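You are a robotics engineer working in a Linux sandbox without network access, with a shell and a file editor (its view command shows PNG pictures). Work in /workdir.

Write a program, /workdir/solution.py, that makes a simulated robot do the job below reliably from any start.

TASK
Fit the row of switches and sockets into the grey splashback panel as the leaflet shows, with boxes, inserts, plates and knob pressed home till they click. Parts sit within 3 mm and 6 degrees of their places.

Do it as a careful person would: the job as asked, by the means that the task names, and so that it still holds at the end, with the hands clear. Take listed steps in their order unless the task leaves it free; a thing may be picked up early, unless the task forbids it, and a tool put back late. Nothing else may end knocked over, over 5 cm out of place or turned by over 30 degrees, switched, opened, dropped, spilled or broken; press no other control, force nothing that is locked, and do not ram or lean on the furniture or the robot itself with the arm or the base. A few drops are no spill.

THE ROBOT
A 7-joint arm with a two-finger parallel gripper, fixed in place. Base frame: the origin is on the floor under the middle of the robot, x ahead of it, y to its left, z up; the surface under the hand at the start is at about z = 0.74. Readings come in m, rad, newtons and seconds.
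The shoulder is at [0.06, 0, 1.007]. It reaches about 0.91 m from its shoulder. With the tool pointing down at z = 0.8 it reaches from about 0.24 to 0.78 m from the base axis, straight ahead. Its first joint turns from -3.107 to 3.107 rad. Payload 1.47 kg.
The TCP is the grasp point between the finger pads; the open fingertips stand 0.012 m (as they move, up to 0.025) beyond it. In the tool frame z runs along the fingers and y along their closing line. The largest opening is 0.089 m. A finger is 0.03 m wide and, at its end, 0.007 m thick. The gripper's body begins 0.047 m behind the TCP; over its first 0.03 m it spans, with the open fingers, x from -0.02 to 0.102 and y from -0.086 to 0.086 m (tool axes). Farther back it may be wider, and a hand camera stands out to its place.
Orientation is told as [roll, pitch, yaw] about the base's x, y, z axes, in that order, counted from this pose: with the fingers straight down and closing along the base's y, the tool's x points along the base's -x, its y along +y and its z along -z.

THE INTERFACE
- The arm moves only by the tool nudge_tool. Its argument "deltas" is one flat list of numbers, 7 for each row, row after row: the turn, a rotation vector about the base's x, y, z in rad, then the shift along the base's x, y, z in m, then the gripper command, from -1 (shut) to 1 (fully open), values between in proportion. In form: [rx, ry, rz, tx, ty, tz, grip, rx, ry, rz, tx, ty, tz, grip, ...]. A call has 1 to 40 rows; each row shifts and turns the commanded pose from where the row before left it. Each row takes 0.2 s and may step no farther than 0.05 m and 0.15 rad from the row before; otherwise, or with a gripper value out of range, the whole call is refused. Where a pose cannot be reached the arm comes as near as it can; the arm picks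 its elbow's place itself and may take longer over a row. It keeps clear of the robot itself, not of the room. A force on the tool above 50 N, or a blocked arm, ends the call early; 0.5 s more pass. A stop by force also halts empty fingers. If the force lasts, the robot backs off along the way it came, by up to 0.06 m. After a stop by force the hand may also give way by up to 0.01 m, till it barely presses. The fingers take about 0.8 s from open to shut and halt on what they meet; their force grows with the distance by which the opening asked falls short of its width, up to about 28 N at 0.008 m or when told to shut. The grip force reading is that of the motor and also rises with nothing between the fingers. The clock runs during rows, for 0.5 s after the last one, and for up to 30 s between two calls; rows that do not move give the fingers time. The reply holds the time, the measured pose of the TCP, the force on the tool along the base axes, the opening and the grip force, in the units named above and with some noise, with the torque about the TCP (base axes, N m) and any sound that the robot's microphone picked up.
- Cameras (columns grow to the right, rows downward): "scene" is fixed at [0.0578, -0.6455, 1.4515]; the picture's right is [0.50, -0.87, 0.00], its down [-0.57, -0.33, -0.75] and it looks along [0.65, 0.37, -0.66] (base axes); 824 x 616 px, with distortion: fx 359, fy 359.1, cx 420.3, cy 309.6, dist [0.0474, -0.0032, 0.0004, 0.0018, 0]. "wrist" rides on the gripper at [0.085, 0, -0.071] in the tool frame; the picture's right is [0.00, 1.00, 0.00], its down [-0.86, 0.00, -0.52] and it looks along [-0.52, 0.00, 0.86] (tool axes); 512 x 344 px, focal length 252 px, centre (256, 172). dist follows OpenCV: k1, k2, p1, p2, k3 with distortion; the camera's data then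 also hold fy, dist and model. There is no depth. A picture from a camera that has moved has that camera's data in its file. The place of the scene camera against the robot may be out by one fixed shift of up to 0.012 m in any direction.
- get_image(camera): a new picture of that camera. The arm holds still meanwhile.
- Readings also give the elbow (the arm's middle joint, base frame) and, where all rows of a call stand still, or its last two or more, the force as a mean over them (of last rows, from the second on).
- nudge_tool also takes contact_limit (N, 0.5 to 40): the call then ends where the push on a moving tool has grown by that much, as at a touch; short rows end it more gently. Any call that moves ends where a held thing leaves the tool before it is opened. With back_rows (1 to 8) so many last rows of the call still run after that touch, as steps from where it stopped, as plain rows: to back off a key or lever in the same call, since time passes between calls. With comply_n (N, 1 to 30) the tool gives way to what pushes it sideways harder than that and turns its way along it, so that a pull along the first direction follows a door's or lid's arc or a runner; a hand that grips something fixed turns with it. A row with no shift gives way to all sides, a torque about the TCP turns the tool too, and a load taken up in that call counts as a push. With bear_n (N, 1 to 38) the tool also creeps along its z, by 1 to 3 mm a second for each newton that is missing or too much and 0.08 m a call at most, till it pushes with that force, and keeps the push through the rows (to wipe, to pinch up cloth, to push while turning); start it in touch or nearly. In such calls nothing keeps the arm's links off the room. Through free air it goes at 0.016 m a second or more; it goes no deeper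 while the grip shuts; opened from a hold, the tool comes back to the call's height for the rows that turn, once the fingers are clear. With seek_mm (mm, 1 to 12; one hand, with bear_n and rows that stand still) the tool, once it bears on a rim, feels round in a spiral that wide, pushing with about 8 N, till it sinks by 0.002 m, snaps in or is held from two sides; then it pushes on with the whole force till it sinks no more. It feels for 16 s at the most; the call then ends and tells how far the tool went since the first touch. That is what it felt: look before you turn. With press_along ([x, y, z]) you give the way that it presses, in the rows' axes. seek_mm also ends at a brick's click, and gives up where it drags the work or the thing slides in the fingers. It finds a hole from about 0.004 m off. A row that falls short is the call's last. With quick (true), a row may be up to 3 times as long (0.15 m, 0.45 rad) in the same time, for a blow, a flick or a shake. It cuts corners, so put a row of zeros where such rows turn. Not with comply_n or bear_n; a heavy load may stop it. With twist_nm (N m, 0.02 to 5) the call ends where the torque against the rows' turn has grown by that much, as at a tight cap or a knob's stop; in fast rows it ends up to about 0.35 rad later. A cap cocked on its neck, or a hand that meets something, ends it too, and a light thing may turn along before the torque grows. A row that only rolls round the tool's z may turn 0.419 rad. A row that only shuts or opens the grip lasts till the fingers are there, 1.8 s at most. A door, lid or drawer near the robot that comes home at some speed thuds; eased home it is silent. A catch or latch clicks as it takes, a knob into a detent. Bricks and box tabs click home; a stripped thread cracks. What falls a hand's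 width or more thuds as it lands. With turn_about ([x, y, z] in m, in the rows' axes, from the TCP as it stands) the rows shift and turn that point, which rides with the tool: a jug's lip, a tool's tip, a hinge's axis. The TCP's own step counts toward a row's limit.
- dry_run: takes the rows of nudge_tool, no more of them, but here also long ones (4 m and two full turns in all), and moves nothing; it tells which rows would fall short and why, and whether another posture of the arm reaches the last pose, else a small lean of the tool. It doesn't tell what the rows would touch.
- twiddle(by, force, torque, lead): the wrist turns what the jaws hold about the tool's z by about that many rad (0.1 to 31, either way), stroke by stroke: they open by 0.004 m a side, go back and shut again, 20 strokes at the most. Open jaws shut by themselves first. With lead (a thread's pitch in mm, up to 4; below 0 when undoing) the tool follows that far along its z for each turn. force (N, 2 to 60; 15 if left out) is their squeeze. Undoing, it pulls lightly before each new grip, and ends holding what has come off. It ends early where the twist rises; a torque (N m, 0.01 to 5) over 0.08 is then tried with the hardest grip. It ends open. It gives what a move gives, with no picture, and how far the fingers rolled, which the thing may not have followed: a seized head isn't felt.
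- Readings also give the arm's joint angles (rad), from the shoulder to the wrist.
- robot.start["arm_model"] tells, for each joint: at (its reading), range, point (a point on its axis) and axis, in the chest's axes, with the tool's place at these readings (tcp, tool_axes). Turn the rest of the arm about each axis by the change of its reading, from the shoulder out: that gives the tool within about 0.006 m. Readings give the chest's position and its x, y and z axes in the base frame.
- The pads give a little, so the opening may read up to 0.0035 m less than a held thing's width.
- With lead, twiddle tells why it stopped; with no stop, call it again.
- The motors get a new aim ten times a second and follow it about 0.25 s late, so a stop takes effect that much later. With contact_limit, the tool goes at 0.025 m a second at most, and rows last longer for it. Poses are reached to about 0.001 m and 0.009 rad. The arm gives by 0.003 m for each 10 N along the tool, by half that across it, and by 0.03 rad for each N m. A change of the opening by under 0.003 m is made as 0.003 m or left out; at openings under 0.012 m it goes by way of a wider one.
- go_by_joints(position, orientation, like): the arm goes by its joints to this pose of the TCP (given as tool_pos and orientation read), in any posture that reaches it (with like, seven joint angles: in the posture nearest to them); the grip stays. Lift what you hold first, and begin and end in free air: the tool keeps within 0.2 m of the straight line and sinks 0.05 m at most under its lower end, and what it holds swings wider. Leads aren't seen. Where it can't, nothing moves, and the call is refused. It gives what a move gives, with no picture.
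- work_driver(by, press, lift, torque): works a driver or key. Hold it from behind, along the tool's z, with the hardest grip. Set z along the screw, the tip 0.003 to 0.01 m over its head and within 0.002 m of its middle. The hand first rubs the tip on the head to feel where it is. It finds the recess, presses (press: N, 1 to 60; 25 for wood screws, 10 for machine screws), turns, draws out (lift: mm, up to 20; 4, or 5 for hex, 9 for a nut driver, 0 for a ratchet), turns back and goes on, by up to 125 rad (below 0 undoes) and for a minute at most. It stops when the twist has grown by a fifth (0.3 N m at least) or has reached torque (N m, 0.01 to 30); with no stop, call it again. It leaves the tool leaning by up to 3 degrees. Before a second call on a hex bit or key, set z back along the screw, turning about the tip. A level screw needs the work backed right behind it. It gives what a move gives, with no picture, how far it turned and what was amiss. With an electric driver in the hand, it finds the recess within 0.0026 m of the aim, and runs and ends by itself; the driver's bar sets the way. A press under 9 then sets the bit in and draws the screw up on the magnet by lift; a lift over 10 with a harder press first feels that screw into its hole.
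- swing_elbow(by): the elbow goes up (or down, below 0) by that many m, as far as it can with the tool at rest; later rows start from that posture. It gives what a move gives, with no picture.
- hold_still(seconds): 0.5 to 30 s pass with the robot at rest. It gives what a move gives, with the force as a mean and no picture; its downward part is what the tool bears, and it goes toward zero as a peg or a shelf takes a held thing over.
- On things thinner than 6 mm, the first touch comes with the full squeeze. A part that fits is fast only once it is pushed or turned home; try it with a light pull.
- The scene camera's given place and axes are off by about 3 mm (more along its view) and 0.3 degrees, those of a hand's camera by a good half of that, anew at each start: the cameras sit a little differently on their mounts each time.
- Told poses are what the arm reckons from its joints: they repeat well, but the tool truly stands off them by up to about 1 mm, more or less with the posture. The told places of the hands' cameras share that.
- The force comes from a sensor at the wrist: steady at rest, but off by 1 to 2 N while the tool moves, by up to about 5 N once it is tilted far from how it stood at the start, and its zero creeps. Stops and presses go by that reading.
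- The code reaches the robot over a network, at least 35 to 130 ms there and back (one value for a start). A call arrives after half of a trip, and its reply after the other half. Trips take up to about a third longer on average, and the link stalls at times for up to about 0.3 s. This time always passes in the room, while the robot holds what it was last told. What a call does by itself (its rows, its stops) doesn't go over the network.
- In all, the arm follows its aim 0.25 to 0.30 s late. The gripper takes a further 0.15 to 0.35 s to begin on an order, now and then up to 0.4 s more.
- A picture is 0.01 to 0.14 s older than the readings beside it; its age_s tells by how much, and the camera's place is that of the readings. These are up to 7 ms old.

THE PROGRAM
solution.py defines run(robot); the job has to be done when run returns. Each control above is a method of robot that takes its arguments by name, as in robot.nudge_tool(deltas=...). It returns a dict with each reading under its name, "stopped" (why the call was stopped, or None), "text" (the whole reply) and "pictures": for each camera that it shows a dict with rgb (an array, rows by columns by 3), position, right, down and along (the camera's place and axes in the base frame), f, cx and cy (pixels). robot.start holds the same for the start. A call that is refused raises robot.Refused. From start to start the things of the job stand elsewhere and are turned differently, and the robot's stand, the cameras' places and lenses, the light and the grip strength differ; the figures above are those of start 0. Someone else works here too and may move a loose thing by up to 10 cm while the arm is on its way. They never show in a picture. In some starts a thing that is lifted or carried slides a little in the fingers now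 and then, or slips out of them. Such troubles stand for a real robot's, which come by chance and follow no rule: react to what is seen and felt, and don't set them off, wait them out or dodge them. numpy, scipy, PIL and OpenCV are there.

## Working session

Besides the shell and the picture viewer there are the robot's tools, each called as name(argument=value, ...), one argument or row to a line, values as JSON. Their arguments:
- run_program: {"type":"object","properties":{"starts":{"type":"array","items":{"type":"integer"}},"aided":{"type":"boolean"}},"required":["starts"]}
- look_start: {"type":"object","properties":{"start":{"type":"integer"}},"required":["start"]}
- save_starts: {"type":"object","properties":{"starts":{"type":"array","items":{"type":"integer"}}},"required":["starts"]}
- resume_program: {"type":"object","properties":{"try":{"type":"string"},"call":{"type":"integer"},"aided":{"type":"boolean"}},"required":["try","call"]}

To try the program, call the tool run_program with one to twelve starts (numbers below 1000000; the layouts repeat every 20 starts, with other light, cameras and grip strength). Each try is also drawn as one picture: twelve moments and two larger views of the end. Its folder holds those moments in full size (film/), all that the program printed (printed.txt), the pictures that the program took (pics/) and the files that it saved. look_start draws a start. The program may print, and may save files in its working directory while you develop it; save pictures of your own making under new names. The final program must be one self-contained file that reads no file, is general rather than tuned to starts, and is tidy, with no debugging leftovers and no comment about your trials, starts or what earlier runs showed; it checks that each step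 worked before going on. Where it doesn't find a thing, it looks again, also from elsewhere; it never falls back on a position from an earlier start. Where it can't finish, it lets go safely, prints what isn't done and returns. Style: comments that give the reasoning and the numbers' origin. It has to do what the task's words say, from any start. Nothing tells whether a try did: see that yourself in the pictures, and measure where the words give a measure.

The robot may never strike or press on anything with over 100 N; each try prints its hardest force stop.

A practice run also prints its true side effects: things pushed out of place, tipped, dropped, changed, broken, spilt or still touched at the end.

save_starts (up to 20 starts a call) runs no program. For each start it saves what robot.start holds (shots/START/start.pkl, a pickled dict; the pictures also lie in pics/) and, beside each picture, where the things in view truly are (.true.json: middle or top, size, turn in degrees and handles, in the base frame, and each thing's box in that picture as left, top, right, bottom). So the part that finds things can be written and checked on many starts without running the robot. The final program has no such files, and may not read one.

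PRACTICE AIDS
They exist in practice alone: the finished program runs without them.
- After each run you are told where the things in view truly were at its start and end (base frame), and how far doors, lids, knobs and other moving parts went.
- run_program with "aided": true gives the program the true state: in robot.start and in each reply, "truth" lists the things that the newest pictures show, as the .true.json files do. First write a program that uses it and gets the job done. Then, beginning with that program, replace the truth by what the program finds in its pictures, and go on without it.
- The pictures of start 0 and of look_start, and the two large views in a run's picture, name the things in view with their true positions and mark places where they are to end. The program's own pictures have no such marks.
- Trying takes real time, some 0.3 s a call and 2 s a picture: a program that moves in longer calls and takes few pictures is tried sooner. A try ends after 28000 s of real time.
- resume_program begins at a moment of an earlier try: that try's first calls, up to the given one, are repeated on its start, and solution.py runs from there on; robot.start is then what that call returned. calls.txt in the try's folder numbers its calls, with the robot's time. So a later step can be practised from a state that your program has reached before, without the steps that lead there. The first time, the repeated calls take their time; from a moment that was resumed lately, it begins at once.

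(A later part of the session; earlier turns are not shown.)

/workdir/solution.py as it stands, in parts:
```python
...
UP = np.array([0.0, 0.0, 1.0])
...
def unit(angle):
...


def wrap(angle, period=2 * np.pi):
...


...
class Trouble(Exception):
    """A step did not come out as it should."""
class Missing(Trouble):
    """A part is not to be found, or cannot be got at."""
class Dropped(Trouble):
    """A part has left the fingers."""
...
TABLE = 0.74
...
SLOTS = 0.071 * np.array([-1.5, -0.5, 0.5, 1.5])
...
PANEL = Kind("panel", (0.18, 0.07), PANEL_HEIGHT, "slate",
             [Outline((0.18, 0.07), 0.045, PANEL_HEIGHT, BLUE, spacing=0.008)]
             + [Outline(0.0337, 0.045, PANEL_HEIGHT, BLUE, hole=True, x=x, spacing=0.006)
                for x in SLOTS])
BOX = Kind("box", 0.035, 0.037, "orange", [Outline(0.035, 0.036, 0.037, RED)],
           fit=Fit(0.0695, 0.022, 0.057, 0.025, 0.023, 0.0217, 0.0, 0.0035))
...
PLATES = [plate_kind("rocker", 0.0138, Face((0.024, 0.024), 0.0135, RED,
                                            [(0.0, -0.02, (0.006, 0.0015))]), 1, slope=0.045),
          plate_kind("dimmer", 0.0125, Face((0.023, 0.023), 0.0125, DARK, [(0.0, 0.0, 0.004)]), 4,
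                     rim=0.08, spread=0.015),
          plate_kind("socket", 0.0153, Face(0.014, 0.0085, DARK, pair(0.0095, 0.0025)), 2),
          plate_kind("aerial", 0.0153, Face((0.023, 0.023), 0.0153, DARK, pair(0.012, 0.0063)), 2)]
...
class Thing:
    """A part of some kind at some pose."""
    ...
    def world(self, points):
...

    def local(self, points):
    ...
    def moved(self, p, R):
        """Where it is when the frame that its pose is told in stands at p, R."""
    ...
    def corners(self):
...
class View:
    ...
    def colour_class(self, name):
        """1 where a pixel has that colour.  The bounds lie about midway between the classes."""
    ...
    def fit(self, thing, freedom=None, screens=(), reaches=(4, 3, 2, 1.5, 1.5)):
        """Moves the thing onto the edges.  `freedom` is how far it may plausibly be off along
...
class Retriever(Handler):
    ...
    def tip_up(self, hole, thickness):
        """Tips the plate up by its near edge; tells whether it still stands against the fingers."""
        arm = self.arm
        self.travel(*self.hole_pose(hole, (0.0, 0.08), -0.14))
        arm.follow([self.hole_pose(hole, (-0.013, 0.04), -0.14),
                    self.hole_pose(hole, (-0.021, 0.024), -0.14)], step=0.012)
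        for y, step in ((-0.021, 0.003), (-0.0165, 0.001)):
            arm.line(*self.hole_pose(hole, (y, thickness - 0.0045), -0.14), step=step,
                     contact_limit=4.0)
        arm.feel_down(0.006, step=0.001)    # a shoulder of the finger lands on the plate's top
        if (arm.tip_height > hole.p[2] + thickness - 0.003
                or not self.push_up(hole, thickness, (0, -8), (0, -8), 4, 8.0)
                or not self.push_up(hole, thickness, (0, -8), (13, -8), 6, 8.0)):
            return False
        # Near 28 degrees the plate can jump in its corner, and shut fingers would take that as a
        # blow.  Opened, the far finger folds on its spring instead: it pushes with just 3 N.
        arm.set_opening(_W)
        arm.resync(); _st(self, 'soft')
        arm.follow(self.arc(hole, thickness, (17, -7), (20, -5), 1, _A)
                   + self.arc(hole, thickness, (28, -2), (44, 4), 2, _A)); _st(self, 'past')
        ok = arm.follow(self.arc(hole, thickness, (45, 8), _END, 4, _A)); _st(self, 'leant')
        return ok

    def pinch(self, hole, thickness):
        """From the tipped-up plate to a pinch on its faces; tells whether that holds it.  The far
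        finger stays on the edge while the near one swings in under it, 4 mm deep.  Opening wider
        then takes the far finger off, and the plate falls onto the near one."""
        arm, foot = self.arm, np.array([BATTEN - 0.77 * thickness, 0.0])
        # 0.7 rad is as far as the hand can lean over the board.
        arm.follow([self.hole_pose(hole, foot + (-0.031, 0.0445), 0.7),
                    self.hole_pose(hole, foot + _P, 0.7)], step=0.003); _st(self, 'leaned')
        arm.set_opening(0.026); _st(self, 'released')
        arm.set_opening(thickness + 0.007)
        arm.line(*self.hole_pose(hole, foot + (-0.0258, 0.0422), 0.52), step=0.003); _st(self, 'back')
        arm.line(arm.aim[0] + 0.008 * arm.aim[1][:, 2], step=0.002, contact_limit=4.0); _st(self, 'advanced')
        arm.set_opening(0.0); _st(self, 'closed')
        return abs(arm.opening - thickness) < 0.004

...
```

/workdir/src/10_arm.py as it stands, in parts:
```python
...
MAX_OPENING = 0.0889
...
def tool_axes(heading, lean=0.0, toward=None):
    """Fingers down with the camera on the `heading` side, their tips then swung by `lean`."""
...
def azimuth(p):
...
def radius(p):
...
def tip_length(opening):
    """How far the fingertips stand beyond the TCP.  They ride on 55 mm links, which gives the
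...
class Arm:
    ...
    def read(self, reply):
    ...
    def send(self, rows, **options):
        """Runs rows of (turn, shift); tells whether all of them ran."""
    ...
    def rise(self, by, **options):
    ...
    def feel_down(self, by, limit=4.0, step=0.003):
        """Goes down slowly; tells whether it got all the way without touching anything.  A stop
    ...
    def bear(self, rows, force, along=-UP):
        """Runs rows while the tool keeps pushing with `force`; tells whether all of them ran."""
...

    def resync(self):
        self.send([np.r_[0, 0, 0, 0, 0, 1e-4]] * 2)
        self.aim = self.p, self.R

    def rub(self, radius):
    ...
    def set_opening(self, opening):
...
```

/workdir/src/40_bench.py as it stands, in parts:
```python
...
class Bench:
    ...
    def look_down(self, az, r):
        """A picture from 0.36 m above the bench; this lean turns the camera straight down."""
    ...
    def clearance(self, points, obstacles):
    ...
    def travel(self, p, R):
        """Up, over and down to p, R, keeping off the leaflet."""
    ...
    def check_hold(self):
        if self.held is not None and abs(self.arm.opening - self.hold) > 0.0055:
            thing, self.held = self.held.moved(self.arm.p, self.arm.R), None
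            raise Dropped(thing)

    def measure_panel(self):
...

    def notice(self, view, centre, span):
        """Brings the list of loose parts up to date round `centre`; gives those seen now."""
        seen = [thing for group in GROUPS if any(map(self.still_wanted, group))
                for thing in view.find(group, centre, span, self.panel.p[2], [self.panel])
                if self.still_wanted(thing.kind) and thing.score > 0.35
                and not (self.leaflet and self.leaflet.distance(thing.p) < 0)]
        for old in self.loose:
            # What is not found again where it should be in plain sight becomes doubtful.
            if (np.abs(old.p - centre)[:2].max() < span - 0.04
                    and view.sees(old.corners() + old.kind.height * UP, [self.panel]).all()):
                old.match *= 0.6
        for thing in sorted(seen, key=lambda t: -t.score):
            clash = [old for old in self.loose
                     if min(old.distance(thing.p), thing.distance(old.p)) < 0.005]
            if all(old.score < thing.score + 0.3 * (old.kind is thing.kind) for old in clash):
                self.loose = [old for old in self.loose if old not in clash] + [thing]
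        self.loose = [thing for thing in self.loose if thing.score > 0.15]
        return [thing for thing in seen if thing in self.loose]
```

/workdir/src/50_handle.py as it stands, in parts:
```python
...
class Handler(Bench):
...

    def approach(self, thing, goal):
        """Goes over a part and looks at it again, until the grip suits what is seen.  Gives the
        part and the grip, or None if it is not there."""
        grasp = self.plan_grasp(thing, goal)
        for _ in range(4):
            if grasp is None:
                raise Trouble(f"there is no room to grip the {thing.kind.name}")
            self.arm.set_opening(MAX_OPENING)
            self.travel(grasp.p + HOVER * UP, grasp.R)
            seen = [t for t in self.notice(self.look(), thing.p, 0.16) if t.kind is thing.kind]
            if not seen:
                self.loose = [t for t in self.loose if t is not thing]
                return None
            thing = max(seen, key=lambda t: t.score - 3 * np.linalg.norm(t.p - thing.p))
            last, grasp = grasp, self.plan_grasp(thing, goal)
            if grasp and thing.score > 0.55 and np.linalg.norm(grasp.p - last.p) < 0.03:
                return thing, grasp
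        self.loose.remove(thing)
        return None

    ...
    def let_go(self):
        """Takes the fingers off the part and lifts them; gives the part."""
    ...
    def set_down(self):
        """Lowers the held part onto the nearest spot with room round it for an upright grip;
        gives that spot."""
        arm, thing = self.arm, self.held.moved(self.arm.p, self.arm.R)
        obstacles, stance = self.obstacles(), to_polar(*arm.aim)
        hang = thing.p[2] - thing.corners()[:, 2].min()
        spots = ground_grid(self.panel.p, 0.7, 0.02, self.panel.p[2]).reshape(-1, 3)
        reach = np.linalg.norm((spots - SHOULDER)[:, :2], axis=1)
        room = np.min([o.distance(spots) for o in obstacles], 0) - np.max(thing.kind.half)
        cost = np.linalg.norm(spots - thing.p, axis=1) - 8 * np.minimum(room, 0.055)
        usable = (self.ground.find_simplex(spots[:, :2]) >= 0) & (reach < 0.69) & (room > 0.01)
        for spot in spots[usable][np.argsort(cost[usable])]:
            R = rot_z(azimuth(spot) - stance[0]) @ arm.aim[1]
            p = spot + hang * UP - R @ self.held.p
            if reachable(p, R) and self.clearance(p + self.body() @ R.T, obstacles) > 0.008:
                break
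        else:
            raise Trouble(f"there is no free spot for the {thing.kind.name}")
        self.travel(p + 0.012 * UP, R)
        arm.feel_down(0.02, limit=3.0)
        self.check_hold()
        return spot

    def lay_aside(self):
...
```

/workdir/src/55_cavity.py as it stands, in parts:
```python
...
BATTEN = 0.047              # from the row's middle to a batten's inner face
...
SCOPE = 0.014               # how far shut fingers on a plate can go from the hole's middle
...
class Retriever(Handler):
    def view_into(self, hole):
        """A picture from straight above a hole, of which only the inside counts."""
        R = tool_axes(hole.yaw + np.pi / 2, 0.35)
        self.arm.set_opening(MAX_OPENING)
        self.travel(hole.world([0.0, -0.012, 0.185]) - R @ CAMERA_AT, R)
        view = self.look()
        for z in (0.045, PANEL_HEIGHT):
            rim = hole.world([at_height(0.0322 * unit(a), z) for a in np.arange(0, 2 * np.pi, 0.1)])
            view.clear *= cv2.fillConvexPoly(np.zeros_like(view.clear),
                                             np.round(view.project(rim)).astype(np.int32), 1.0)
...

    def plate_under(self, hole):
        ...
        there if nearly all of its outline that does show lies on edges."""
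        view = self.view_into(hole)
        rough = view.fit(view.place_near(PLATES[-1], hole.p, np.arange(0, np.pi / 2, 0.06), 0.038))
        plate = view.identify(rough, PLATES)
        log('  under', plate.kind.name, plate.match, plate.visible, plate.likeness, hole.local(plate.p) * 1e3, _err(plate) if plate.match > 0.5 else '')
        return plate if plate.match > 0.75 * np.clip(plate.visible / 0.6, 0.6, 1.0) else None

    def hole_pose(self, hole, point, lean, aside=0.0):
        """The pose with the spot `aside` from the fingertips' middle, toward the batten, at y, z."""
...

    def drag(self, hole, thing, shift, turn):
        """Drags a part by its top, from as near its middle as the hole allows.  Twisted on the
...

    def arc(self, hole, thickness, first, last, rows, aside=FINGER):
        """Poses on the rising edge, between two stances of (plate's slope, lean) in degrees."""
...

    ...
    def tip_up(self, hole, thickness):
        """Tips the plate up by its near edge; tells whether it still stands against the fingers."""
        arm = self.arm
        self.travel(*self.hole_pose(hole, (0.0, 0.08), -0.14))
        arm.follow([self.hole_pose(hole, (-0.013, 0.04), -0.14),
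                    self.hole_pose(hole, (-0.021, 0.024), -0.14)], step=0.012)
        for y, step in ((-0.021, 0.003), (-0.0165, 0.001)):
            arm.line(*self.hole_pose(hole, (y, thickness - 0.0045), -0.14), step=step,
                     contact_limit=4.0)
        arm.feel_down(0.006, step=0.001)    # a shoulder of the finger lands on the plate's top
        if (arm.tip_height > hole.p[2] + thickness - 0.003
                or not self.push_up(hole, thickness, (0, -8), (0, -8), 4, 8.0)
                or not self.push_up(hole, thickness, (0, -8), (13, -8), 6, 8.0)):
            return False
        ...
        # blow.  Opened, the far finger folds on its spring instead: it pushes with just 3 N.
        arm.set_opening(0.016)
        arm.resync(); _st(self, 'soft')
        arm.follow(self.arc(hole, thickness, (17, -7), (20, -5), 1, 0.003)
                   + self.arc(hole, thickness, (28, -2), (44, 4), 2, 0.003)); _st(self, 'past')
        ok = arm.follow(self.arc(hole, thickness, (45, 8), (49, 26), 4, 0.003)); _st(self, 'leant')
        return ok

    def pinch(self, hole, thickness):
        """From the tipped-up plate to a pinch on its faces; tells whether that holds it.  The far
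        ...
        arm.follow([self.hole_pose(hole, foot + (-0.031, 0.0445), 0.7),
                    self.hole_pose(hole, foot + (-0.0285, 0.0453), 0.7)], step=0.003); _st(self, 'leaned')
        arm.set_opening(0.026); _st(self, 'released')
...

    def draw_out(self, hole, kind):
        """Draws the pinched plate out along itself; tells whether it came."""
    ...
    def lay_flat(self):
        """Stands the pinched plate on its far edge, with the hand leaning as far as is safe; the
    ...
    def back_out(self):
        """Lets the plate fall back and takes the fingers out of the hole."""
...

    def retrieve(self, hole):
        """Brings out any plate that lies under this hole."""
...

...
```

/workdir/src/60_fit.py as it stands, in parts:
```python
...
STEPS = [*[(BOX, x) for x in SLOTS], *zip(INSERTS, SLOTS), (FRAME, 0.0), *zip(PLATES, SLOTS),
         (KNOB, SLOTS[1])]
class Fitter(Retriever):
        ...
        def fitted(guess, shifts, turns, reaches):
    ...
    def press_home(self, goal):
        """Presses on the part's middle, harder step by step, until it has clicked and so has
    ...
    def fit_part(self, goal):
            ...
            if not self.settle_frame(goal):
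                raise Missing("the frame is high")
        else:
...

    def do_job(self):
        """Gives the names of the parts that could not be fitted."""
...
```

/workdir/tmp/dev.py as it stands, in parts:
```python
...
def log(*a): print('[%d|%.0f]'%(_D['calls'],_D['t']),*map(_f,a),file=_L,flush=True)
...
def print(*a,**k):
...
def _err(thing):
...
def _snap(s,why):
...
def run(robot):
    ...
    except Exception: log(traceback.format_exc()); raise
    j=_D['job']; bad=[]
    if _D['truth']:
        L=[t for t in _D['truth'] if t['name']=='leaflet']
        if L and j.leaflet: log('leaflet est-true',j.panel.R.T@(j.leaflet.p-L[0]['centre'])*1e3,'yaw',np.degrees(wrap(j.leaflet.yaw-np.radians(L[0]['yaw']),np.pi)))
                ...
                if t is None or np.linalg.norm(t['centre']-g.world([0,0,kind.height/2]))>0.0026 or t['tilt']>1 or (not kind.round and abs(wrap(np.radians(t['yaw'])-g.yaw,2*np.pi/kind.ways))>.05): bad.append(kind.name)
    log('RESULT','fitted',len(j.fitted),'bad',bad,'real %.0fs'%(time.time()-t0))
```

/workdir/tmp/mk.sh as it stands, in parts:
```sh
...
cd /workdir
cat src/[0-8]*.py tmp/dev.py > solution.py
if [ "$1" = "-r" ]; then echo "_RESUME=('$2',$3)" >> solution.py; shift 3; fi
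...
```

```bash
cd /workdir; tmp/L "" "" 170 | grep -vE "arc \(|tilt 0"
```

```text
[79|138]     leaned tip [11.3 46.3] F [-0.9  2.6] open 16 tilt 67 [29.5 27.9]
[81|139]     released tip [11.8 45.6] F [0.  0.3] open 26 tilt 67 [28.5 27.9]
[86|144] ATTEMPT at -0 19 -0 up True 63 pinch False 69 0.0
[108|179]     leaned tip [10.8 46.7] F [-0.6  1.8] open 16 tilt 64 [28.5 26.9]
[110|180]     released tip [10.9 45.6] F [0.9 0.5] open 26 tilt 48 [20.5 24.9]
[115|185] ATTEMPT at 2 18 -0 up True 63 pinch True 60 12.6
[139|222]     leaned tip [10.6 46.7] F [-1.1  2.9] open 16 tilt 63 [27.5 26.9]
[141|223]     released tip [11.1 45. ] F [0.7 1.5] open 26 tilt 48 [20.5 24.9]
[146|228] ATTEMPT at -0 19 -0 up True 58 pinch True 60 12.6
[177|272] ATTEMPT at 1 18 -0 up True 0 pinch False 0 0.0
[194|294]     leaned tip [10.6 46.6] F [-0.7  2.9] open 16 tilt 62 [27.5 26.9]
[196|295]     released tip [10.6 46.1] F [1.3 0.8] open 26 tilt 48 [20.5 24.9]
[201|300] ATTEMPT at 1 18 -0 up True 60 pinch True 60 12.6
[226|338]     leaned tip [11.  46.4] F [-0.6  2.5] open 16 tilt 66 [28.5 26.9]
[228|340]     released tip [11.1 45.5] F [0.5 0.3] open 26 tilt 49 [20.5 24.9]
[233|345] ATTEMPT at 1 19 -0 up True 63 pinch True 60 12.6
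[264|388] ATTEMPT at -0 19 -0 up True 0 pinch False 0 0.0
[281|409]     leaned tip [10.7 47.1] F [-0.6  2.2] open 16 tilt 61 [26.5 26.9]
[283|411]     released tip [10.7 46.1] F [0.7 0.6] open 26 tilt 48 [20.5 24.9]
[288|416] ATTEMPT at -0 19 -0 up True 60 pinch True 60 12.6
```

```bash
cd /workdir; python3 - <<'EOF'
s=open('src/55_cavity.py').read()
s=s.replace("arm.set_opening(_W)","arm.set_opening(0.016)").replace(", _A)",", 0.003)").replace("_END","(49, 26)").replace("foot + _P","foot + (-0.0285, 0.0453)")
open('src/55_cavity.py','w').write(s)
EOF
grep -h -B3 -A2 "DROP" runs/0[23]*/log.txt | grep -E "DROP|slipped|TROUBLE" | cut -c1-200 | tail -50; grep -l DROP runs/*/log.txt
```

```text
[105|189] TROUBLE in lay_aside the box slipped out of the fingers
[105|189] PRINT the box slipped out of the fingers
[109|194] DROP at [-79.9  -6.7  64. ] true-est [-26.9   5.8 -42.5] yaw 0.0 tilt 0
[156|274] TROUBLE in measure_held the red insert slipped out of the fingers
[156|274] PRINT the red insert slipped out of the fingers
[160|282] DROP at [-22.5  89.7  66.1] true-est [  7.1  34.7 -66.2] yaw 53.4 tilt 0
[132|273] TROUBLE in measure_held the red insert slipped out of the fingers
[132|273] PRINT the red insert slipped out of the fingers
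[136|279] DROP at [193.6 -90.6  69. ] true-est [ 38.1   2.2 -69.2] yaw 18.8 tilt 0
[190|376] TROUBLE in measure_held the black insert slipped out of the fingers
[190|376] PRINT the black insert slipped out of the fingers
[194|383] DROP at [429.1  49.   45.1] true-est [ 32.3   8.  -45.3] yaw -6.5 tilt 0
[146|300] TROUBLE in measure_held the blue insert slipped out of the fingers
[146|300] PRINT the blue insert slipped out of the fingers
[150|305] DROP at [152.3 -75.9  71.2] true-est [ 307.3  156.2 -813.1] yaw 44.0 tilt 0
[289|535] TROUBLE in measure_held the rocker plate slipped out of the fingers
[289|535] PRINT the rocker plate slipped out of the fingers
[293|541] DROP at [248.6  -3.8  59.2] true-est [ 44.   -6.5 -58.2] yaw 0.2 tilt 0
[218|405] TROUBLE in measure_held the green insert slipped out of the fingers
[218|405] PRINT the green insert slipped out of the fingers
[222|410] DROP at [305.6  87.   45.2] true-est [ 15.9  40.  -45.1] yaw -1.5 tilt 0
[229|422] TROUBLE in measure_held the green insert slipped out of the fingers
[229|422] PRINT the green insert slipped out of the fingers
[233|429] DROP at [290.  104.1  45. ] true-est [ 28.6  22.9 -44.9] yaw 7.9 tilt 0
[194|390] TROUBLE in measure_held the blue insert slipped out of the fingers
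[194|390] PRINT the blue insert slipped out of the fingers
[198|396] DROP at [ 188.4 -133.3   60.9] true-est [ 22.7 -33.3 -61.3] yaw 0.0 tilt 0
runs/024_start124/log.txt
runs/024_start126/log.txt
runs/038_start144/log.txt
runs/038_start146/log.txt
runs/038_start147/log.txt
runs/038_start152/log.txt
runs/038_start155/log.txt
```

```bash
cd /workdir; python3 - <<'EOF'
import re
def sub(path,old,new,count=1):
    s=open(path).read(); assert old in s,(path,old[:60]); open(path,'w').write(s.replace(old,new,count))

# ---- hold check
sub('src/40_bench.py','''        if self.held is not None and abs(self.arm.opening - self.hold) > 0.0055:
            thing, self.held = self.held.moved(self.arm.p, self.arm.R), None
            raise Dropped(thing)
''','''        arm = self.arm
        if self.held is None or abs(arm.opening - self.hold) < 0.0055:
            return
        arm.wait(1.0)
        if 0.003 < arm.opening < self.hold:
            # The fingers have caught it again, at some thinner place higher up.
            self.held.p, self.hold = self.held.p + 0.025 * UP, arm.opening
            raise Trouble(f"the {self.held.kind.name} has slid down in the fingers")
        thing, self.held = self.held.moved(arm.p, arm.R), None
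        raise Dropped(thing)
''')
sub('src/10_arm.py','''    def resync(self):
        self.send([np.r_[0, 0, 0, 0, 0, 1e-4]] * 2)
        self.aim = self.p, self.R
''','''    def wait(self, seconds):
        """Lets the arm and the fingers come to rest, and goes on from where they then are."""
        self.send([np.zeros(6)] * int(seconds / 0.2))
        self.aim = self.p, self.R
''')
sub('src/50_handle.py','arm.feel_down(0.02, limit=3.0)','arm.feel_down(0.045, limit=3.0)')

# ---- dragging on the bench
sub('src/50_handle.py','''    def approach(self, thing, goal):''','''    def drag(self, path, heading, turn=0.0):
        """Drags a part along `path`, which lies on its top, with the shut fingers."""
        arm = self.arm
        arm.set_opening(0.0)
        self.travel(path[0] + (0.062 + tip_length(0.0)) * UP, tool_axes(heading - turn / 2))
        if not arm.feel_down(0.07, step=0.004) and abs(arm.tip_height - path[0][2]) < 0.009:
            arm.bear([np.zeros(6)] * 2 + [np.r_[turn * UP / len(path), step]
                                          for step in np.diff(path, axis=0)], 4.0)
        arm.rise(0.065, step=0.02)

    def make_room(self, thing):
        """Drags a part that cannot be gripped where it lies a little way into the open."""
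        obstacles, top = self.obstacles(but=thing), thing.kind.outlines[0].top * UP
        ways = [np.linspace(0, 0.04, 11)[:, None] * unit(a) for a in np.arange(0, 2 * np.pi, 0.3)]

        def merit(way):
            room = [self.clearance(thing.corners() + shift, obstacles) for shift in way[1:]]
            return min(room) + room[-1] - 0.1 * self.off_ground(thing.p + way[-1])

        way = max(ways, key=merit)
        self.drag(thing.p + top + way, azimuth(thing.p))
        thing.p = thing.p + way[-1]

    def approach(self, thing, goal):''')
sub('src/50_handle.py','''            if grasp is None:
                raise Trouble(f"there is no room to grip the {thing.kind.name}")
''','''            if grasp is None:
                self.make_room(thing)
                self.look_around(thing.p)
                return None
''')
sub('src/50_handle.py','''        usable = (self.ground.find_simplex(spots[:, :2]) >= 0) & (reach < 0.69) & (room > 0.01)''',
'''        usable = ~self.off_ground(spots) & (reach < 0.69) & (room > 0.01)''')
sub('src/40_bench.py','''    def notice(self, view, centre, span):''','''    def off_ground(self, points):
        return self.ground.find_simplex(points[..., :2]) < 0

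    def look_around(self, p):
        self.arm.set_opening(MAX_OPENING)
        return self.notice(self.look_down(azimuth(p), np.clip(radius(p), 0.36, 0.68)), p, 0.2)

    def notice(self, view, centre, span):''')

# ---- cavity
s=open('src/55_cavity.py').read()
s=s.replace("arm.resync()","arm.wait(0.4)")
a=s.index("    def drag("); b=s.index("    def arc(")
s=s[:a]+'''    def line_up(self, hole, plate):
        """Drags the plate a step toward its place against the batten; tells whether it was there
        already.  Twisted on the spot it would stay behind the fingers; while it slides to and fro
        it turns along easily."""
        q, askew = hole.local(plate.p)[:2], wrap(plate.yaw - hole.yaw, np.pi / 2)
        square = abs(q[0]) < 0.004 and abs(askew) < 0.08
        if square and q[1] > BATTEN - 0.0275 - 0.0045:
            return True
        # It is squared up first, and only then pushed against the batten, with some to spare.
        shift = np.array([-1.1 * q[0], (0.023 if square else 0.008) - q[1]])
        sways = int(abs(askew) / 0.25 + 0.75)
        share = np.linspace(0, 1, 8 + 8 * sways)
        start = np.clip(np.clip(q, -SCOPE - shift, SCOPE - shift), -SCOPE, SCOPE)
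        path = (start + np.outer(share, shift)
                + np.outer(np.sin(2 * np.pi * sways * share), [0.005, 0.0]))
        self.drag(hole.world(np.c_[np.clip(path, -SCOPE, SCOPE), np.full(len(path), 0.013)]),
                  hole.yaw + np.pi / 2, -askew)
        return False

'''+s[b:]
s=s.replace("""        arm = self.arm
        self.travel(*self.hole_pose(hole, (0.0, 0.08), -0.14))""","""        arm = self.arm
        arm.set_opening(0.0)
        self.travel(*self.hole_pose(hole, (0.0, 0.08), -0.14))""")
s=s.replace("""        arm.set_opening(MAX_OPENING)
        self.notice(self.look_down(azimuth(spot), radius(spot)), spot, 0.16)""","""        self.look_around(spot)""")
s=s.replace('''        view = self.view_into(hole)
''','''        view = self.view_into(hole)
        if view.colour_class(BOX.colour).sum() > 0.15 * view.clear.sum():
            raise Missing("a box lies under the board, and its flange is wider than the holes")
''')
a=s.index("    def retrieve(")
s=s[:a]+'''    def clear_cavity(self):
        """Brings out what lies under the board, before the boxes shut the holes for good."""
        holes = [Thing(PANEL, self.panel.world([x, 0.0, 0.0]), self.panel.R) for x in SLOTS]
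        for _ in range(50):
            plate = next(filter(None, map(self.plate_under, holes)), None)
            if plate is None:
                return
            holes.sort(key=lambda other: np.linalg.norm(other.p - plate.p))
            hole, thickness = holes[0], plate.kind.outlines[0].top
            if not self.line_up(hole, plate):
                continue
            _snap(self, 'tip_up')
            if (self.tip_up(hole, thickness) and self.pinch(hole, thickness)
                    and self.draw_out(hole, plate.kind)):
                log('ATTEMPT drawn')
                self.lay_flat()
            else:
                log('ATTEMPT failed')
                self.back_out()
        raise Missing(f"the {plate.kind.name} lies under the board and does not come out")
'''
open('src/55_cavity.py','w').write(s)

# ---- job
s=open('src/60_fit.py').read()
s=s.replace('''raise Missing("the frame is high")''','''raise Missing("the cover frame does not go down over the inserts")''')
a=s.index("    def do_job(")
s=s[:a]+'''    def persist(self, step, *args):
        """Does a step, and starts it afresh whenever it goes wrong in a way that may be mended."""
        for _ in range(8):
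            try:
                if self.held:
                    self.lay_aside()
                return step(*args)
            except Missing:
                raise
            except Dropped as drop:
                print(drop)
                self.arm.rise(0.03)
                self.look_around(drop.thing.p)
                log('DROP at', self.panel.local(drop.thing.p) * 1e3, _err(drop.thing))
            except Trouble as trouble:
                print(trouble)
        raise Missing("giving up after eight attempts")

    def press_again(self):
        """Where a catch was heard to let go and not to take again, presses all of the row."""
        for goal in self.fitted[-len(PLATES) - 1:]:
            if self.arm.clicks < len(STEPS) - 1 and goal.kind is not PLATES[1]:
                self.travel(goal.p + 0.07 * UP, tool_axes(goal.yaw + np.pi / 2))
                self.press_home(goal)

    def do_job(self):
        if self.panel is None:
            self.persist(self.measure_panel)
            self.persist(self.survey)
            self.persist(self.clear_cavity)
        for kind, x in STEPS[len(self.fitted):]:
            self.persist(self.fit_part,
                         Thing(kind, self.panel.world([x, 0.0, kind.fit.seat]), self.panel.R))
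        self.persist(self.press_again)

    def withdraw(self):
        """Puts down whatever is still held and lifts the hand clear."""
        arm = self.arm
        arm.wait(0.2)
        try:
            if self.held:
                self.lay_aside()
        except Trouble:
            if self.held:
                arm.feel_down(arm.tip_height - TABLE)
                self.let_go()
        arm.rise(max(TABLE + 0.2 - arm.p[2], 0.0))
        arm.set_opening(MAX_OPENING)


def run(robot):
    fitter = Fitter(robot)
    try:
        fitter.do_job()
    except (Trouble, robot.Refused) as trouble:
        print(trouble)
    fitter.withdraw()
    left = [kind.name for kind, _ in STEPS[len(fitter.fitted):]]
    print("Not fitted: " + ", ".join(left) if left else "All parts are fitted.")
'''
open('src/60_fit.py','w').write(s)

# harness: final look for truth, drop logging
sub('tmp/dev.py',"    j=_D['job']; bad=[]\n","    j=_D['job']; bad=[]\n    if j.panel: j.look_down(azimuth(j.panel.p),radius(j.panel.p))\n")
sub('tmp/dev.py',"log('RESULT','fitted',len(j.fitted),","log('RESULT','fitted',len(j.fitted),'clicks',j.arm.clicks,")
EOF
tmp/mk.sh; python3 -m pyflakes solution.py 2>/dev/null | head
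```

```text
(no output)
```

run_program(
  starts=[200,210,211,213,214,218],
  aided=true,
)

```text
start 200: the program ran to its end; ended at 106 s after 53 calls; force stops 0; side effects: none; picture: runs/082_start200/film.png
truly, at the start (base frame, m): cover frame middle [0.384, 0.033, 0.746], turned -95.0 degrees; flush box middle [0.519, -0.008, 0.758], turned -122.0 degrees; flush box middle [0.516, 0.375, 0.758], turned 100.0 degrees; flush box middle [0.635, 0.045, 0.758], turned -59.0 degrees; flush box middle [0.413, 0.492, 0.758], turned -12.0 degrees; red light switch insert middle [0.446, -0.273, 0.758], turned -26.0 degrees; blue dimmer insert middle [0.547, -0.537, 0.766], turned -105.0 degrees; black socket insert middle [0.373, -0.502, 0.758], turned 64.0 degrees; green aerial insert middle [0.67, -0.36, 0.758], turned -58.0 degrees; rocker plate middle [0.627, -0.198, 0.748], turned -144.0 degrees; dimmer plate middle [0.603, 0.256, 0.746], turned -2.0 degrees; socket plate middle [0.336, -0.274, 0.748], turned 175.0 degrees; aerial plate middle [0.705, 0.352, 0.748], turned 26.0 degrees; dimmer knob middle [0.478, -0.458, 0.747], turned -111.0 degrees
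truly, at the end (base frame, m): cover frame middle [0.384, 0.033, 0.746], turned -95.0 degrees; flush box middle [0.519, -0.008, 0.758], turned -122.0 degrees; flush box middle [0.516, 0.375, 0.758], turned 100.0 degrees; flush box middle [0.635, 0.045, 0.758], turned -59.0 degrees; flush box middle [0.413, 0.492, 0.758], turned -12.0 degrees; red light switch insert middle [0.446, -0.273, 0.758], turned -26.0 degrees; blue dimmer insert middle [0.547, -0.537, 0.766], turned -105.0 degrees; black socket insert middle [0.373, -0.502, 0.758], turned 64.0 degrees; green aerial insert middle [0.67, -0.36, 0.758], turned -58.0 degrees; rocker plate middle [0.627, -0.198, 0.748], turned -144.0 degrees; dimmer plate middle [0.603, 0.256, 0.746], turned -2.0 degrees; socket plate middle [0.336, -0.274, 0.748], turned 175.0 degrees; aerial plate middle [0.705, 0.352, 0.748], turned 26.0 degrees; dimmer knob middle [0.478, -0.458, 0.747], turned -111.0 degrees; leaflet middle [0.842, -0.033, 0.873], turned -98.0 degrees
a box lies under the board, and its flange is wider than the holes
Not fitted: box, box, box, box, red insert, blue insert, black insert, green insert, cover frame, rocker plate, dimmer plate, socket plate, aerial plate, knob

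start 210: the program ran to its end; ended at 905 s after 494 calls; force stops 0; side effects: none; picture: runs/082_start210/film.png
truly, at the start (base frame, m): cover frame middle [0.431, 0.12, 0.746], turned -48.0 degrees; flush box middle [0.335, 0.426, 0.758], turned 164.0 degrees; flush box middle [0.2, 0.41, 0.758], turned -132.0 degrees; flush box middle [0.247, 0.309, 0.758], turned -175.0 degrees; flush box middle [0.19, 0.554, 0.758], turned -70.0 degrees; red light switch insert middle [0.709, 0.039, 0.758], turned -123.0 degrees; blue dimmer insert middle [0.582, -0.05, 0.766], turned -78.0 degrees; black socket insert middle [0.864, -0.128, 0.758], turned -138.0 degrees; green aerial insert middle [0.738, -0.161, 0.758], turned 67.0 degrees; rocker plate middle [0.857, -0.012, 0.748], turned 124.0 degrees; dimmer plate middle [0.522, 0.398, 0.746], turned -120.0 degrees; socket plate middle [0.45, 0.295, 0.748], turned 73.0 degrees; aerial plate middle [0.412, 0.583, 0.748], turned 158.0 degrees; dimmer knob middle [0.79, -0.047, 0.747], turned -175.0 degrees
truly, at the end (base frame, m): cover frame middle [0.487, 0.246, 0.803], turned -45.0 degrees; blue dimmer insert middle [0.461, 0.271, 0.801], turned -45.0 degrees; black socket insert middle [0.512, 0.221, 0.793], turned -45.0 degrees; green aerial insert middle [0.562, 0.171, 0.793], turned 135.0 degrees; rocker plate middle [0.411, 0.321, 0.812], turned -45.0 degrees; dimmer plate middle [0.461, 0.271, 0.81], turned -135.0 degrees; socket plate middle [0.512, 0.221, 0.812], turned -45.0 degrees; aerial plate middle [0.562, 0.171, 0.812], turned 135.0 degrees; dimmer knob middle [0.461, 0.271, 0.824], turned -126.0 degrees; leaflet middle [0.745, 0.425, 0.873], turned -50.0 degrees
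All parts are fitted.

start 211: the program ran to its end; ended at 312 s after 185 calls; force stops 0; side effects: none; picture: runs/082_start211/film.png
truly, at the start (base frame, m): cover frame middle [0.365, -0.028, 0.746], turned -86.0 degrees; flush box middle [0.34, 0.197, 0.758], turned 81.0 degrees; flush box middle [0.525, 0.3, 0.758], turned 37.0 degrees; flush box middle [0.644, 0.186, 0.758], turned -179.0 degrees; flush box middle [0.468, 0.473, 0.758], turned 16.0 degrees; red light switch insert middle [0.664, -0.018, 0.758], turned 92.0 degrees; blue dimmer insert middle [0.354, -0.289, 0.766], turned 56.0 degrees; black socket insert middle [0.696, -0.422, 0.758], turned 83.0 degrees; green aerial insert middle [0.374, -0.442, 0.758], turned 86.0 degrees; rocker plate middle [0.549, -0.236, 0.748], turned -11.0 degrees; dimmer plate middle [0.524, 0.06, 0.746], turned 8.0 degrees; socket plate middle [0.521, -0.34, 0.748], turned -74.0 degrees; aerial plate middle [0.661, 0.311, 0.748], turned -147.0 degrees; dimmer knob middle [0.595, -0.515, 0.747], turned 31.0 degrees
truly, at the end (base frame, m): cover frame middle [0.365, -0.028, 0.746], turned -86.0 degrees; flush box middle [0.518, 0.087, 0.78], turned 45.0 degrees; flush box middle [0.525, 0.3, 0.758], turned 37.0 degrees; flush box middle [0.644, 0.186, 0.758], turned -179.0 degrees; flush box middle [0.468, 0.473, 0.758], turned 16.0 degrees; red light switch insert middle [0.664, -0.018, 0.758], turned 92.0 degrees; blue dimmer insert middle [0.354, -0.289, 0.766], turned 56.0 degrees; black socket insert middle [0.696, -0.422, 0.758], turned 83.0 degrees; green aerial insert middle [0.374, -0.442, 0.758], turned 86.0 degrees; rocker plate middle [0.549, -0.236, 0.748],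 turned -11.0 degrees; dimmer plate middle [0.384, 0.313, 0.746], turned 32.0 degrees; socket plate middle [0.521, -0.34, 0.748], turned -74.0 degrees; aerial plate middle [0.661, 0.311, 0.748], turned -147.0 degrees; dimmer knob middle [0.595, -0.515, 0.747], turned 31.0 degrees; leaflet middle [0.847, 0.007, 0.873], turned -83.0 degrees
the fingers met something on their way to the box
the fingers met something on their way to the box
the fingers met something on their way to the box
the fingers met something on their way to the box
the fingers met something on their way to the box
the fingers met something on their way to the box
the fingers met something on their way to the box
the fingers met something on their way to the box
giving up after eight attempts
Not fitted: box, box, box, red insert, blue insert, black insert, green insert, cover frame, rocker plate, dimmer plate, socket plate, aerial plate, knob

start 213: the program ran to its end; ended at 753 s after 383 calls; force stops 0; side effects: none; picture: runs/082_start213/film.png
truly, at the start (base frame, m): cover frame middle [0.383, -0.13, 0.746], turned -97.0 degrees; flush box middle [0.632, -0.026, 0.758], turned -3.0 degrees; flush box middle [0.364, 0.11, 0.758], turned -17.0 degrees; flush box middle [0.507, 0.099, 0.758], turned -102.0 degrees; flush box middle [0.498, 0.195, 0.758], turned 4.0 degrees; red light switch insert middle [0.474, -0.429, 0.758], turned -3.0 degrees; blue dimmer insert middle [0.622, -0.433, 0.766], turned 14.0 degrees; black socket insert middle [0.364, -0.49, 0.758], turned -94.0 degrees; green aerial insert middle [0.362, -0.668, 0.758], turned -25.0 degrees; rocker plate middle [0.458, -0.621, 0.748], turned -84.0 degrees; dimmer plate middle [0.627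, -0.202, 0.746], turned -6.0 degrees; socket plate middle [0.52, -0.212, 0.748], turned 108.0 degrees; aerial plate middle [0.443, 0.315, 0.748], turned -38.0 degrees; dimmer knob middle [0.671, -0.531, 0.747], turned -117.0 degrees; leaflet middle [0.815, -0.093, 0.873], turned -93.0 degrees
truly, at the end (base frame, m): 
the fingers did not take the box as they should
the cover frame slipped out of the fingers
the cover frame is not to be found
Not fitted: cover frame, rocker plate, dimmer plate, socket plate, aerial plate, knob

start 214: the program ran to its end; ended at 1914 s after 1075 calls; force stops 1, the hardest at 50 N; side effects: none; picture: runs/082_start214/film.png
truly, at the start (base frame, m): cover frame middle [0.277, 0.251, 0.746], turned -54.0 degrees; flush box middle [0.251, 0.587, 0.758], turned -109.0 degrees; flush box middle [-0.019, 0.53, 0.758], turned -14.0 degrees; flush box middle [0.163, 0.451, 0.758], turned 97.0 degrees; flush box middle [0.106, 0.575, 0.758], turned 137.0 degrees; red light switch insert middle [0.771, 0.26, 0.758], turned -91.0 degrees; blue dimmer insert middle [0.648, 0.14, 0.766], turned -39.0 degrees; black socket insert middle [0.711, -0.113, 0.758], turned -1.0 degrees; green aerial insert middle [0.464, 0.099, 0.758], turned 122.0 degrees; rocker plate middle [0.451, 0.464, 0.748], turned -82.0 degrees; dimmer plate middle [0.302, 0.433, 0.746], turned 174.0 degrees; socket plate middle [0.644, 0.296, 0.748], turned -136.0 degrees; aerial plate middle [0.126, 0.703, 0.748], turned -29.0 degrees; dimmer knob middle [0.543, 0.034, 0.747], turned -169.0 degrees
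truly, at the end (base frame, m): cover frame middle [0.277, 0.251, 0.746], turned -54.0 degrees; flush box middle [0.251, 0.587, 0.758], turned -109.0 degrees; flush box middle [-0.019, 0.53, 0.758], turned -14.0 degrees; flush box middle [0.163, 0.451, 0.758], turned 97.0 degrees; flush box middle [0.106, 0.575, 0.758], turned 137.0 degrees; red light switch insert middle [0.771, 0.26, 0.758], turned -91.0 degrees; blue dimmer insert middle [0.648, 0.14, 0.766], turned -39.0 degrees; black socket insert middle [0.711, -0.113, 0.758], turned -1.0 degrees; green aerial insert middle [0.464, 0.099, 0.758], turned 122.0 degrees; rocker plate middle [0.451, 0.464, 0.748], turned -82.0 degrees; dimmer plate middle [0.318, 0.441, 0.746], turned 135.0 degrees; socket plate middle [0.644, 0.296, 0.748], turned -136.0 degrees; aerial plate middle [0.126, 0.703, 0.748], turned -29.0 degrees; dimmer knob middle [0.543, 0.034, 0.747], turned -169.0 degrees; leaflet middle [0.607, 0.585, 0.873], turned -36.0 degrees
the dimmer plate lies under the board and does not come out
Not fitted: box, box, box, box, red insert, blue insert, black insert, green insert, cover frame, rocker plate, dimmer plate, socket plate, aerial plate, knob

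start 218: the program ran to its end; ended at 923 s after 502 calls; force stops 0; side effects: none; picture: runs/082_start218/film.png
truly, at the start (base frame, m): cover frame middle [0.468, -0.005, 0.746], turned 91.0 degrees; flush box middle [0.611, 0.307, 0.758], turned 40.0 degrees; flush box middle [0.471, 0.479, 0.758], turned -177.0 degrees; flush box middle [0.753, 0.243, 0.758], turned -81.0 degrees; flush box middle [0.441, 0.212, 0.758], turned -179.0 degrees; red light switch insert middle [0.693, -0.438, 0.758], turned 43.0 degrees; blue dimmer insert middle [0.522, -0.419, 0.766], turned 86.0 degrees; black socket insert middle [0.662, -0.554, 0.758], turned 150.0 degrees; green aerial insert middle [0.498, -0.307, 0.758], turned -38.0 degrees; rocker plate middle [0.505, -0.555, 0.748], turned -118.0 degrees; dimmer plate middle [0.609, -0.07, 0.746], turned -10.0 degrees; socket plate middle [0.714, -0.244, 0.748], turned 140.0 degrees; aerial plate middle [0.719, -0.049, 0.748], turned 1.0 degrees; dimmer knob middle [0.467, -0.201, 0.747], turned 101.0 degrees
truly, at the end (base frame, m): cover frame middle [0.618, -0.02, 0.803], turned 90.0 degrees; red light switch insert middle [0.618, 0.087, 0.793], turned 90.0 degrees; blue dimmer insert middle [0.618, 0.016, 0.801], turned 90.0 degrees; black socket insert middle [0.618, -0.055, 0.793], turned -90.0 degrees; green aerial insert middle [0.618, -0.126, 0.793], turned -90.0 degrees; rocker plate middle [0.618, 0.087, 0.812], turned -89.0 degrees; dimmer plate middle [0.618, 0.016, 0.81], turned 0.0 degrees; socket plate middle [0.618, -0.055, 0.812], turned 90.0 degrees; aerial plate middle [0.618, -0.126, 0.812], turned -90.0 degrees; dimmer knob middle [0.618, 0.016, 0.824], turned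 126.0 degrees; leaflet middle [0.889, -0.074, 0.873], turned -92.0 degrees
All parts are fitted.
```

```bash
cd /workdir; tmp/L 082_start211 "ATTEMPT|approach|TROUBLE in grip|RESULT|laid" 170 | head -14; echo; tmp/L 082_start213 "ATTEMPT|DROP|frame|RESULT" 200; echo; tmp/L 082_start214 "ATTEMPT|STOPPED" 60 | awk '{print $2,$3}' | sort | uniq -c; tmp/L 082_start214 "" 150 | sed -n 3,24p; for s in 210 218; do tmp/L 082_start$s "ATTEMPT|RESULT" 100; done
```

```text
[80|158] ATTEMPT drawn
[99|190] approach #27 box score 1.00 true-est [-1.5 -0.5 -0.1] yaw 0.0 tilt 0 r 0.34 lean 0.00 twist -0.00 open 24 upright 4.8s
[119|230] approach #29 box score 1.00 true-est [-0.2 -0.4 -0.1] yaw 0.0 tilt 0 r 0.55 lean 0.00 twist 0.00 open 24 upright 4.5s
[124|236] TROUBLE in grip the fingers met something on their way to the box
[127|239] approach #30 box score 1.00 true-est [-0.3 -0.4 -0.1] yaw 0.0 tilt 0 r 0.55 lean 0.00 twist 0.00 open 24 upright 2.3s
[132|246] TROUBLE in grip the fingers met something on their way to the box
[135|249] approach #31 box score 1.00 true-est [-0.1 -0.5 -0.1] yaw 0.0 tilt 0 r 0.55 lean 0.00 twist 0.00 open 24 upright 2.6s
[140|256] TROUBLE in grip the fingers met something on their way to the box
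[143|258] approach #32 box score 0.98 true-est [-0.5 -0.3 -0.1] yaw 0.0 tilt 0 r 0.55 lean 0.00 twist -0.00 open 24 upright 3.1s
[148|266] TROUBLE in grip the fingers met something on their way to the box
[151|268] approach #33 box score 0.96 true-est [-0.1 -0.6 -0.1] yaw 0.0 tilt 0 r 0.55 lean 0.00 twist 0.00 open 24 upright 2.5s
[156|276] TROUBLE in grip the fingers met something on their way to the box
[159|278] approach #34 box score 1.00 true-est [-0.1 -0.6 -0.1] yaw 0.0 tilt 0 r 0.55 lean 0.00 twist 0.00 open 24 upright 2.6s
[164|286] TROUBLE in grip the fingers met something on their way to the box

[90|182] ATTEMPT drawn
[305|574] SNAP 305 fit_part cover frame
[310|588] approach #45 cover frame score 0.97 true-est [0.4 0.3 0.3] yaw 0.4 tilt 0 r 0.35 lean 0.00 twist -2.89 open 31 upright 14.9s
[316|607] TROUBLE in measure_held the cover frame slipped out of the fingers
[316|607] PRINT the cover frame slipped out of the fingers
[320|612] DROP at [ -0.3 -89.4 100.4] no truth
[320|612] SNAP 320 fit_part cover frame
[322|616] approach cover frame NOT THERE
[329|631] approach cover frame NOT THERE
[331|635] approach cover frame NOT THERE
[335|652] approach cover frame NOT THERE
[357|698] approach cover frame NOT THERE
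[379|746] approach cover frame NOT THERE
[379|746] PRINT the cover frame is not to be found
[381|750] PRINT Not fitted: cover frame, rocker plate, dimmer plate, socket plate, aerial plate, knob
[383|752] RESULT fitted 8 clicks 8 bad [] real 640s

     42 ATTEMPT failed
      1 STOPPED nudge_tool
[43|92]   under dimmer plate 1.0000 0.9615 0.6073 [-5.5  1.7  0. ] true-est [-0.7 -0.1 -0.2] yaw 0.2 tilt 0
[51|114]   under dimmer plate 1.0000 0.9038 0.6585 [-5.1  7.5  0. ] true-est [-0.5  0.5 -0.2] yaw 0.1 tilt 0
[59|132]   under dimmer plate 0.9565 0.8846 0.6429 [-3.4  8.9  0. ] true-est [-0.  -0.2 -0.2] yaw 0.6 tilt 0
[67|150]   under dimmer plate 1.0000 0.9231 0.5840 [-0.6  8.   0. ] true-est [ 0.   0.7 -0.2] yaw -0.1 tilt 0
[75|168]   under dimmer plate 1.0000 0.6154 0.6239 [-0.2 18.9  0. ] true-est [-0.5 -0.4 -0.2] yaw 0.6 tilt 0
[75|168] SNAP 75 tip_up
[82|184]    arc (0, -8) [-11.3   5.8] gap 3.3 angle 0 [  2.5 -10.4   5.8]
[83|186]    arc (13, -8) [-10.4  15.1] gap 2.1 angle 9 [ 0.8 -7.3  0.4]
[93|200] ATTEMPT failed
[98|208]   under dimmer plate 1.0000 0.6346 0.6383 [-0.4 18.2  0. ] true-est [-0.2  0.4 -0.2] yaw 0.5 tilt 0
[98|208] SNAP 98 tip_up
[105|224]    arc (0, -8) [-11.3   5.6] gap 3.3 angle 0 [ 0.  -8.9  4.7]
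[106|226]    arc (13, -8) [-9.9 15.9] gap 1.7 angle 10 [ 0.1 -8.4  0.5]
[116|240] ATTEMPT failed
[121|248]   under dimmer plate 1.0000 0.6346 0.5858 [-0.1 18.2  0. ] true-est [-0.5  0.4 -0.2] yaw 0.1 tilt 0
[121|248] SNAP 121 tip_up
[128|264]    arc (0, -8) [-11.    5.9] gap 3.0 angle 0 [ 1.2 -8.8  3.9]
[129|266]    arc (13, -8) [-10.   15.5] gap 1.8 angle 10 [ 1.4 -7.7  0.1]
[139|279] ATTEMPT failed
[144|288]   under dimmer plate 1.0000 0.6346 0.6379 [-0.  18.5  0. ] true-est [-0.6  0.1 -0.2] yaw 0.1 tilt 0
[144|288] SNAP 144 tip_up
[151|303]    arc (0, -8) [-11.3   5.7] gap 3.4 angle 0 [ 0.  -9.1  4.5]
[94|196] ATTEMPT drawn
[494|905] RESULT fitted 14 clicks 13 bad [] real 753s
[81|164] ATTEMPT failed
[104|206] ATTEMPT failed
[128|249] ATTEMPT drawn
[502|923] RESULT fitted 14 clicks 13 bad [] real 762s
```

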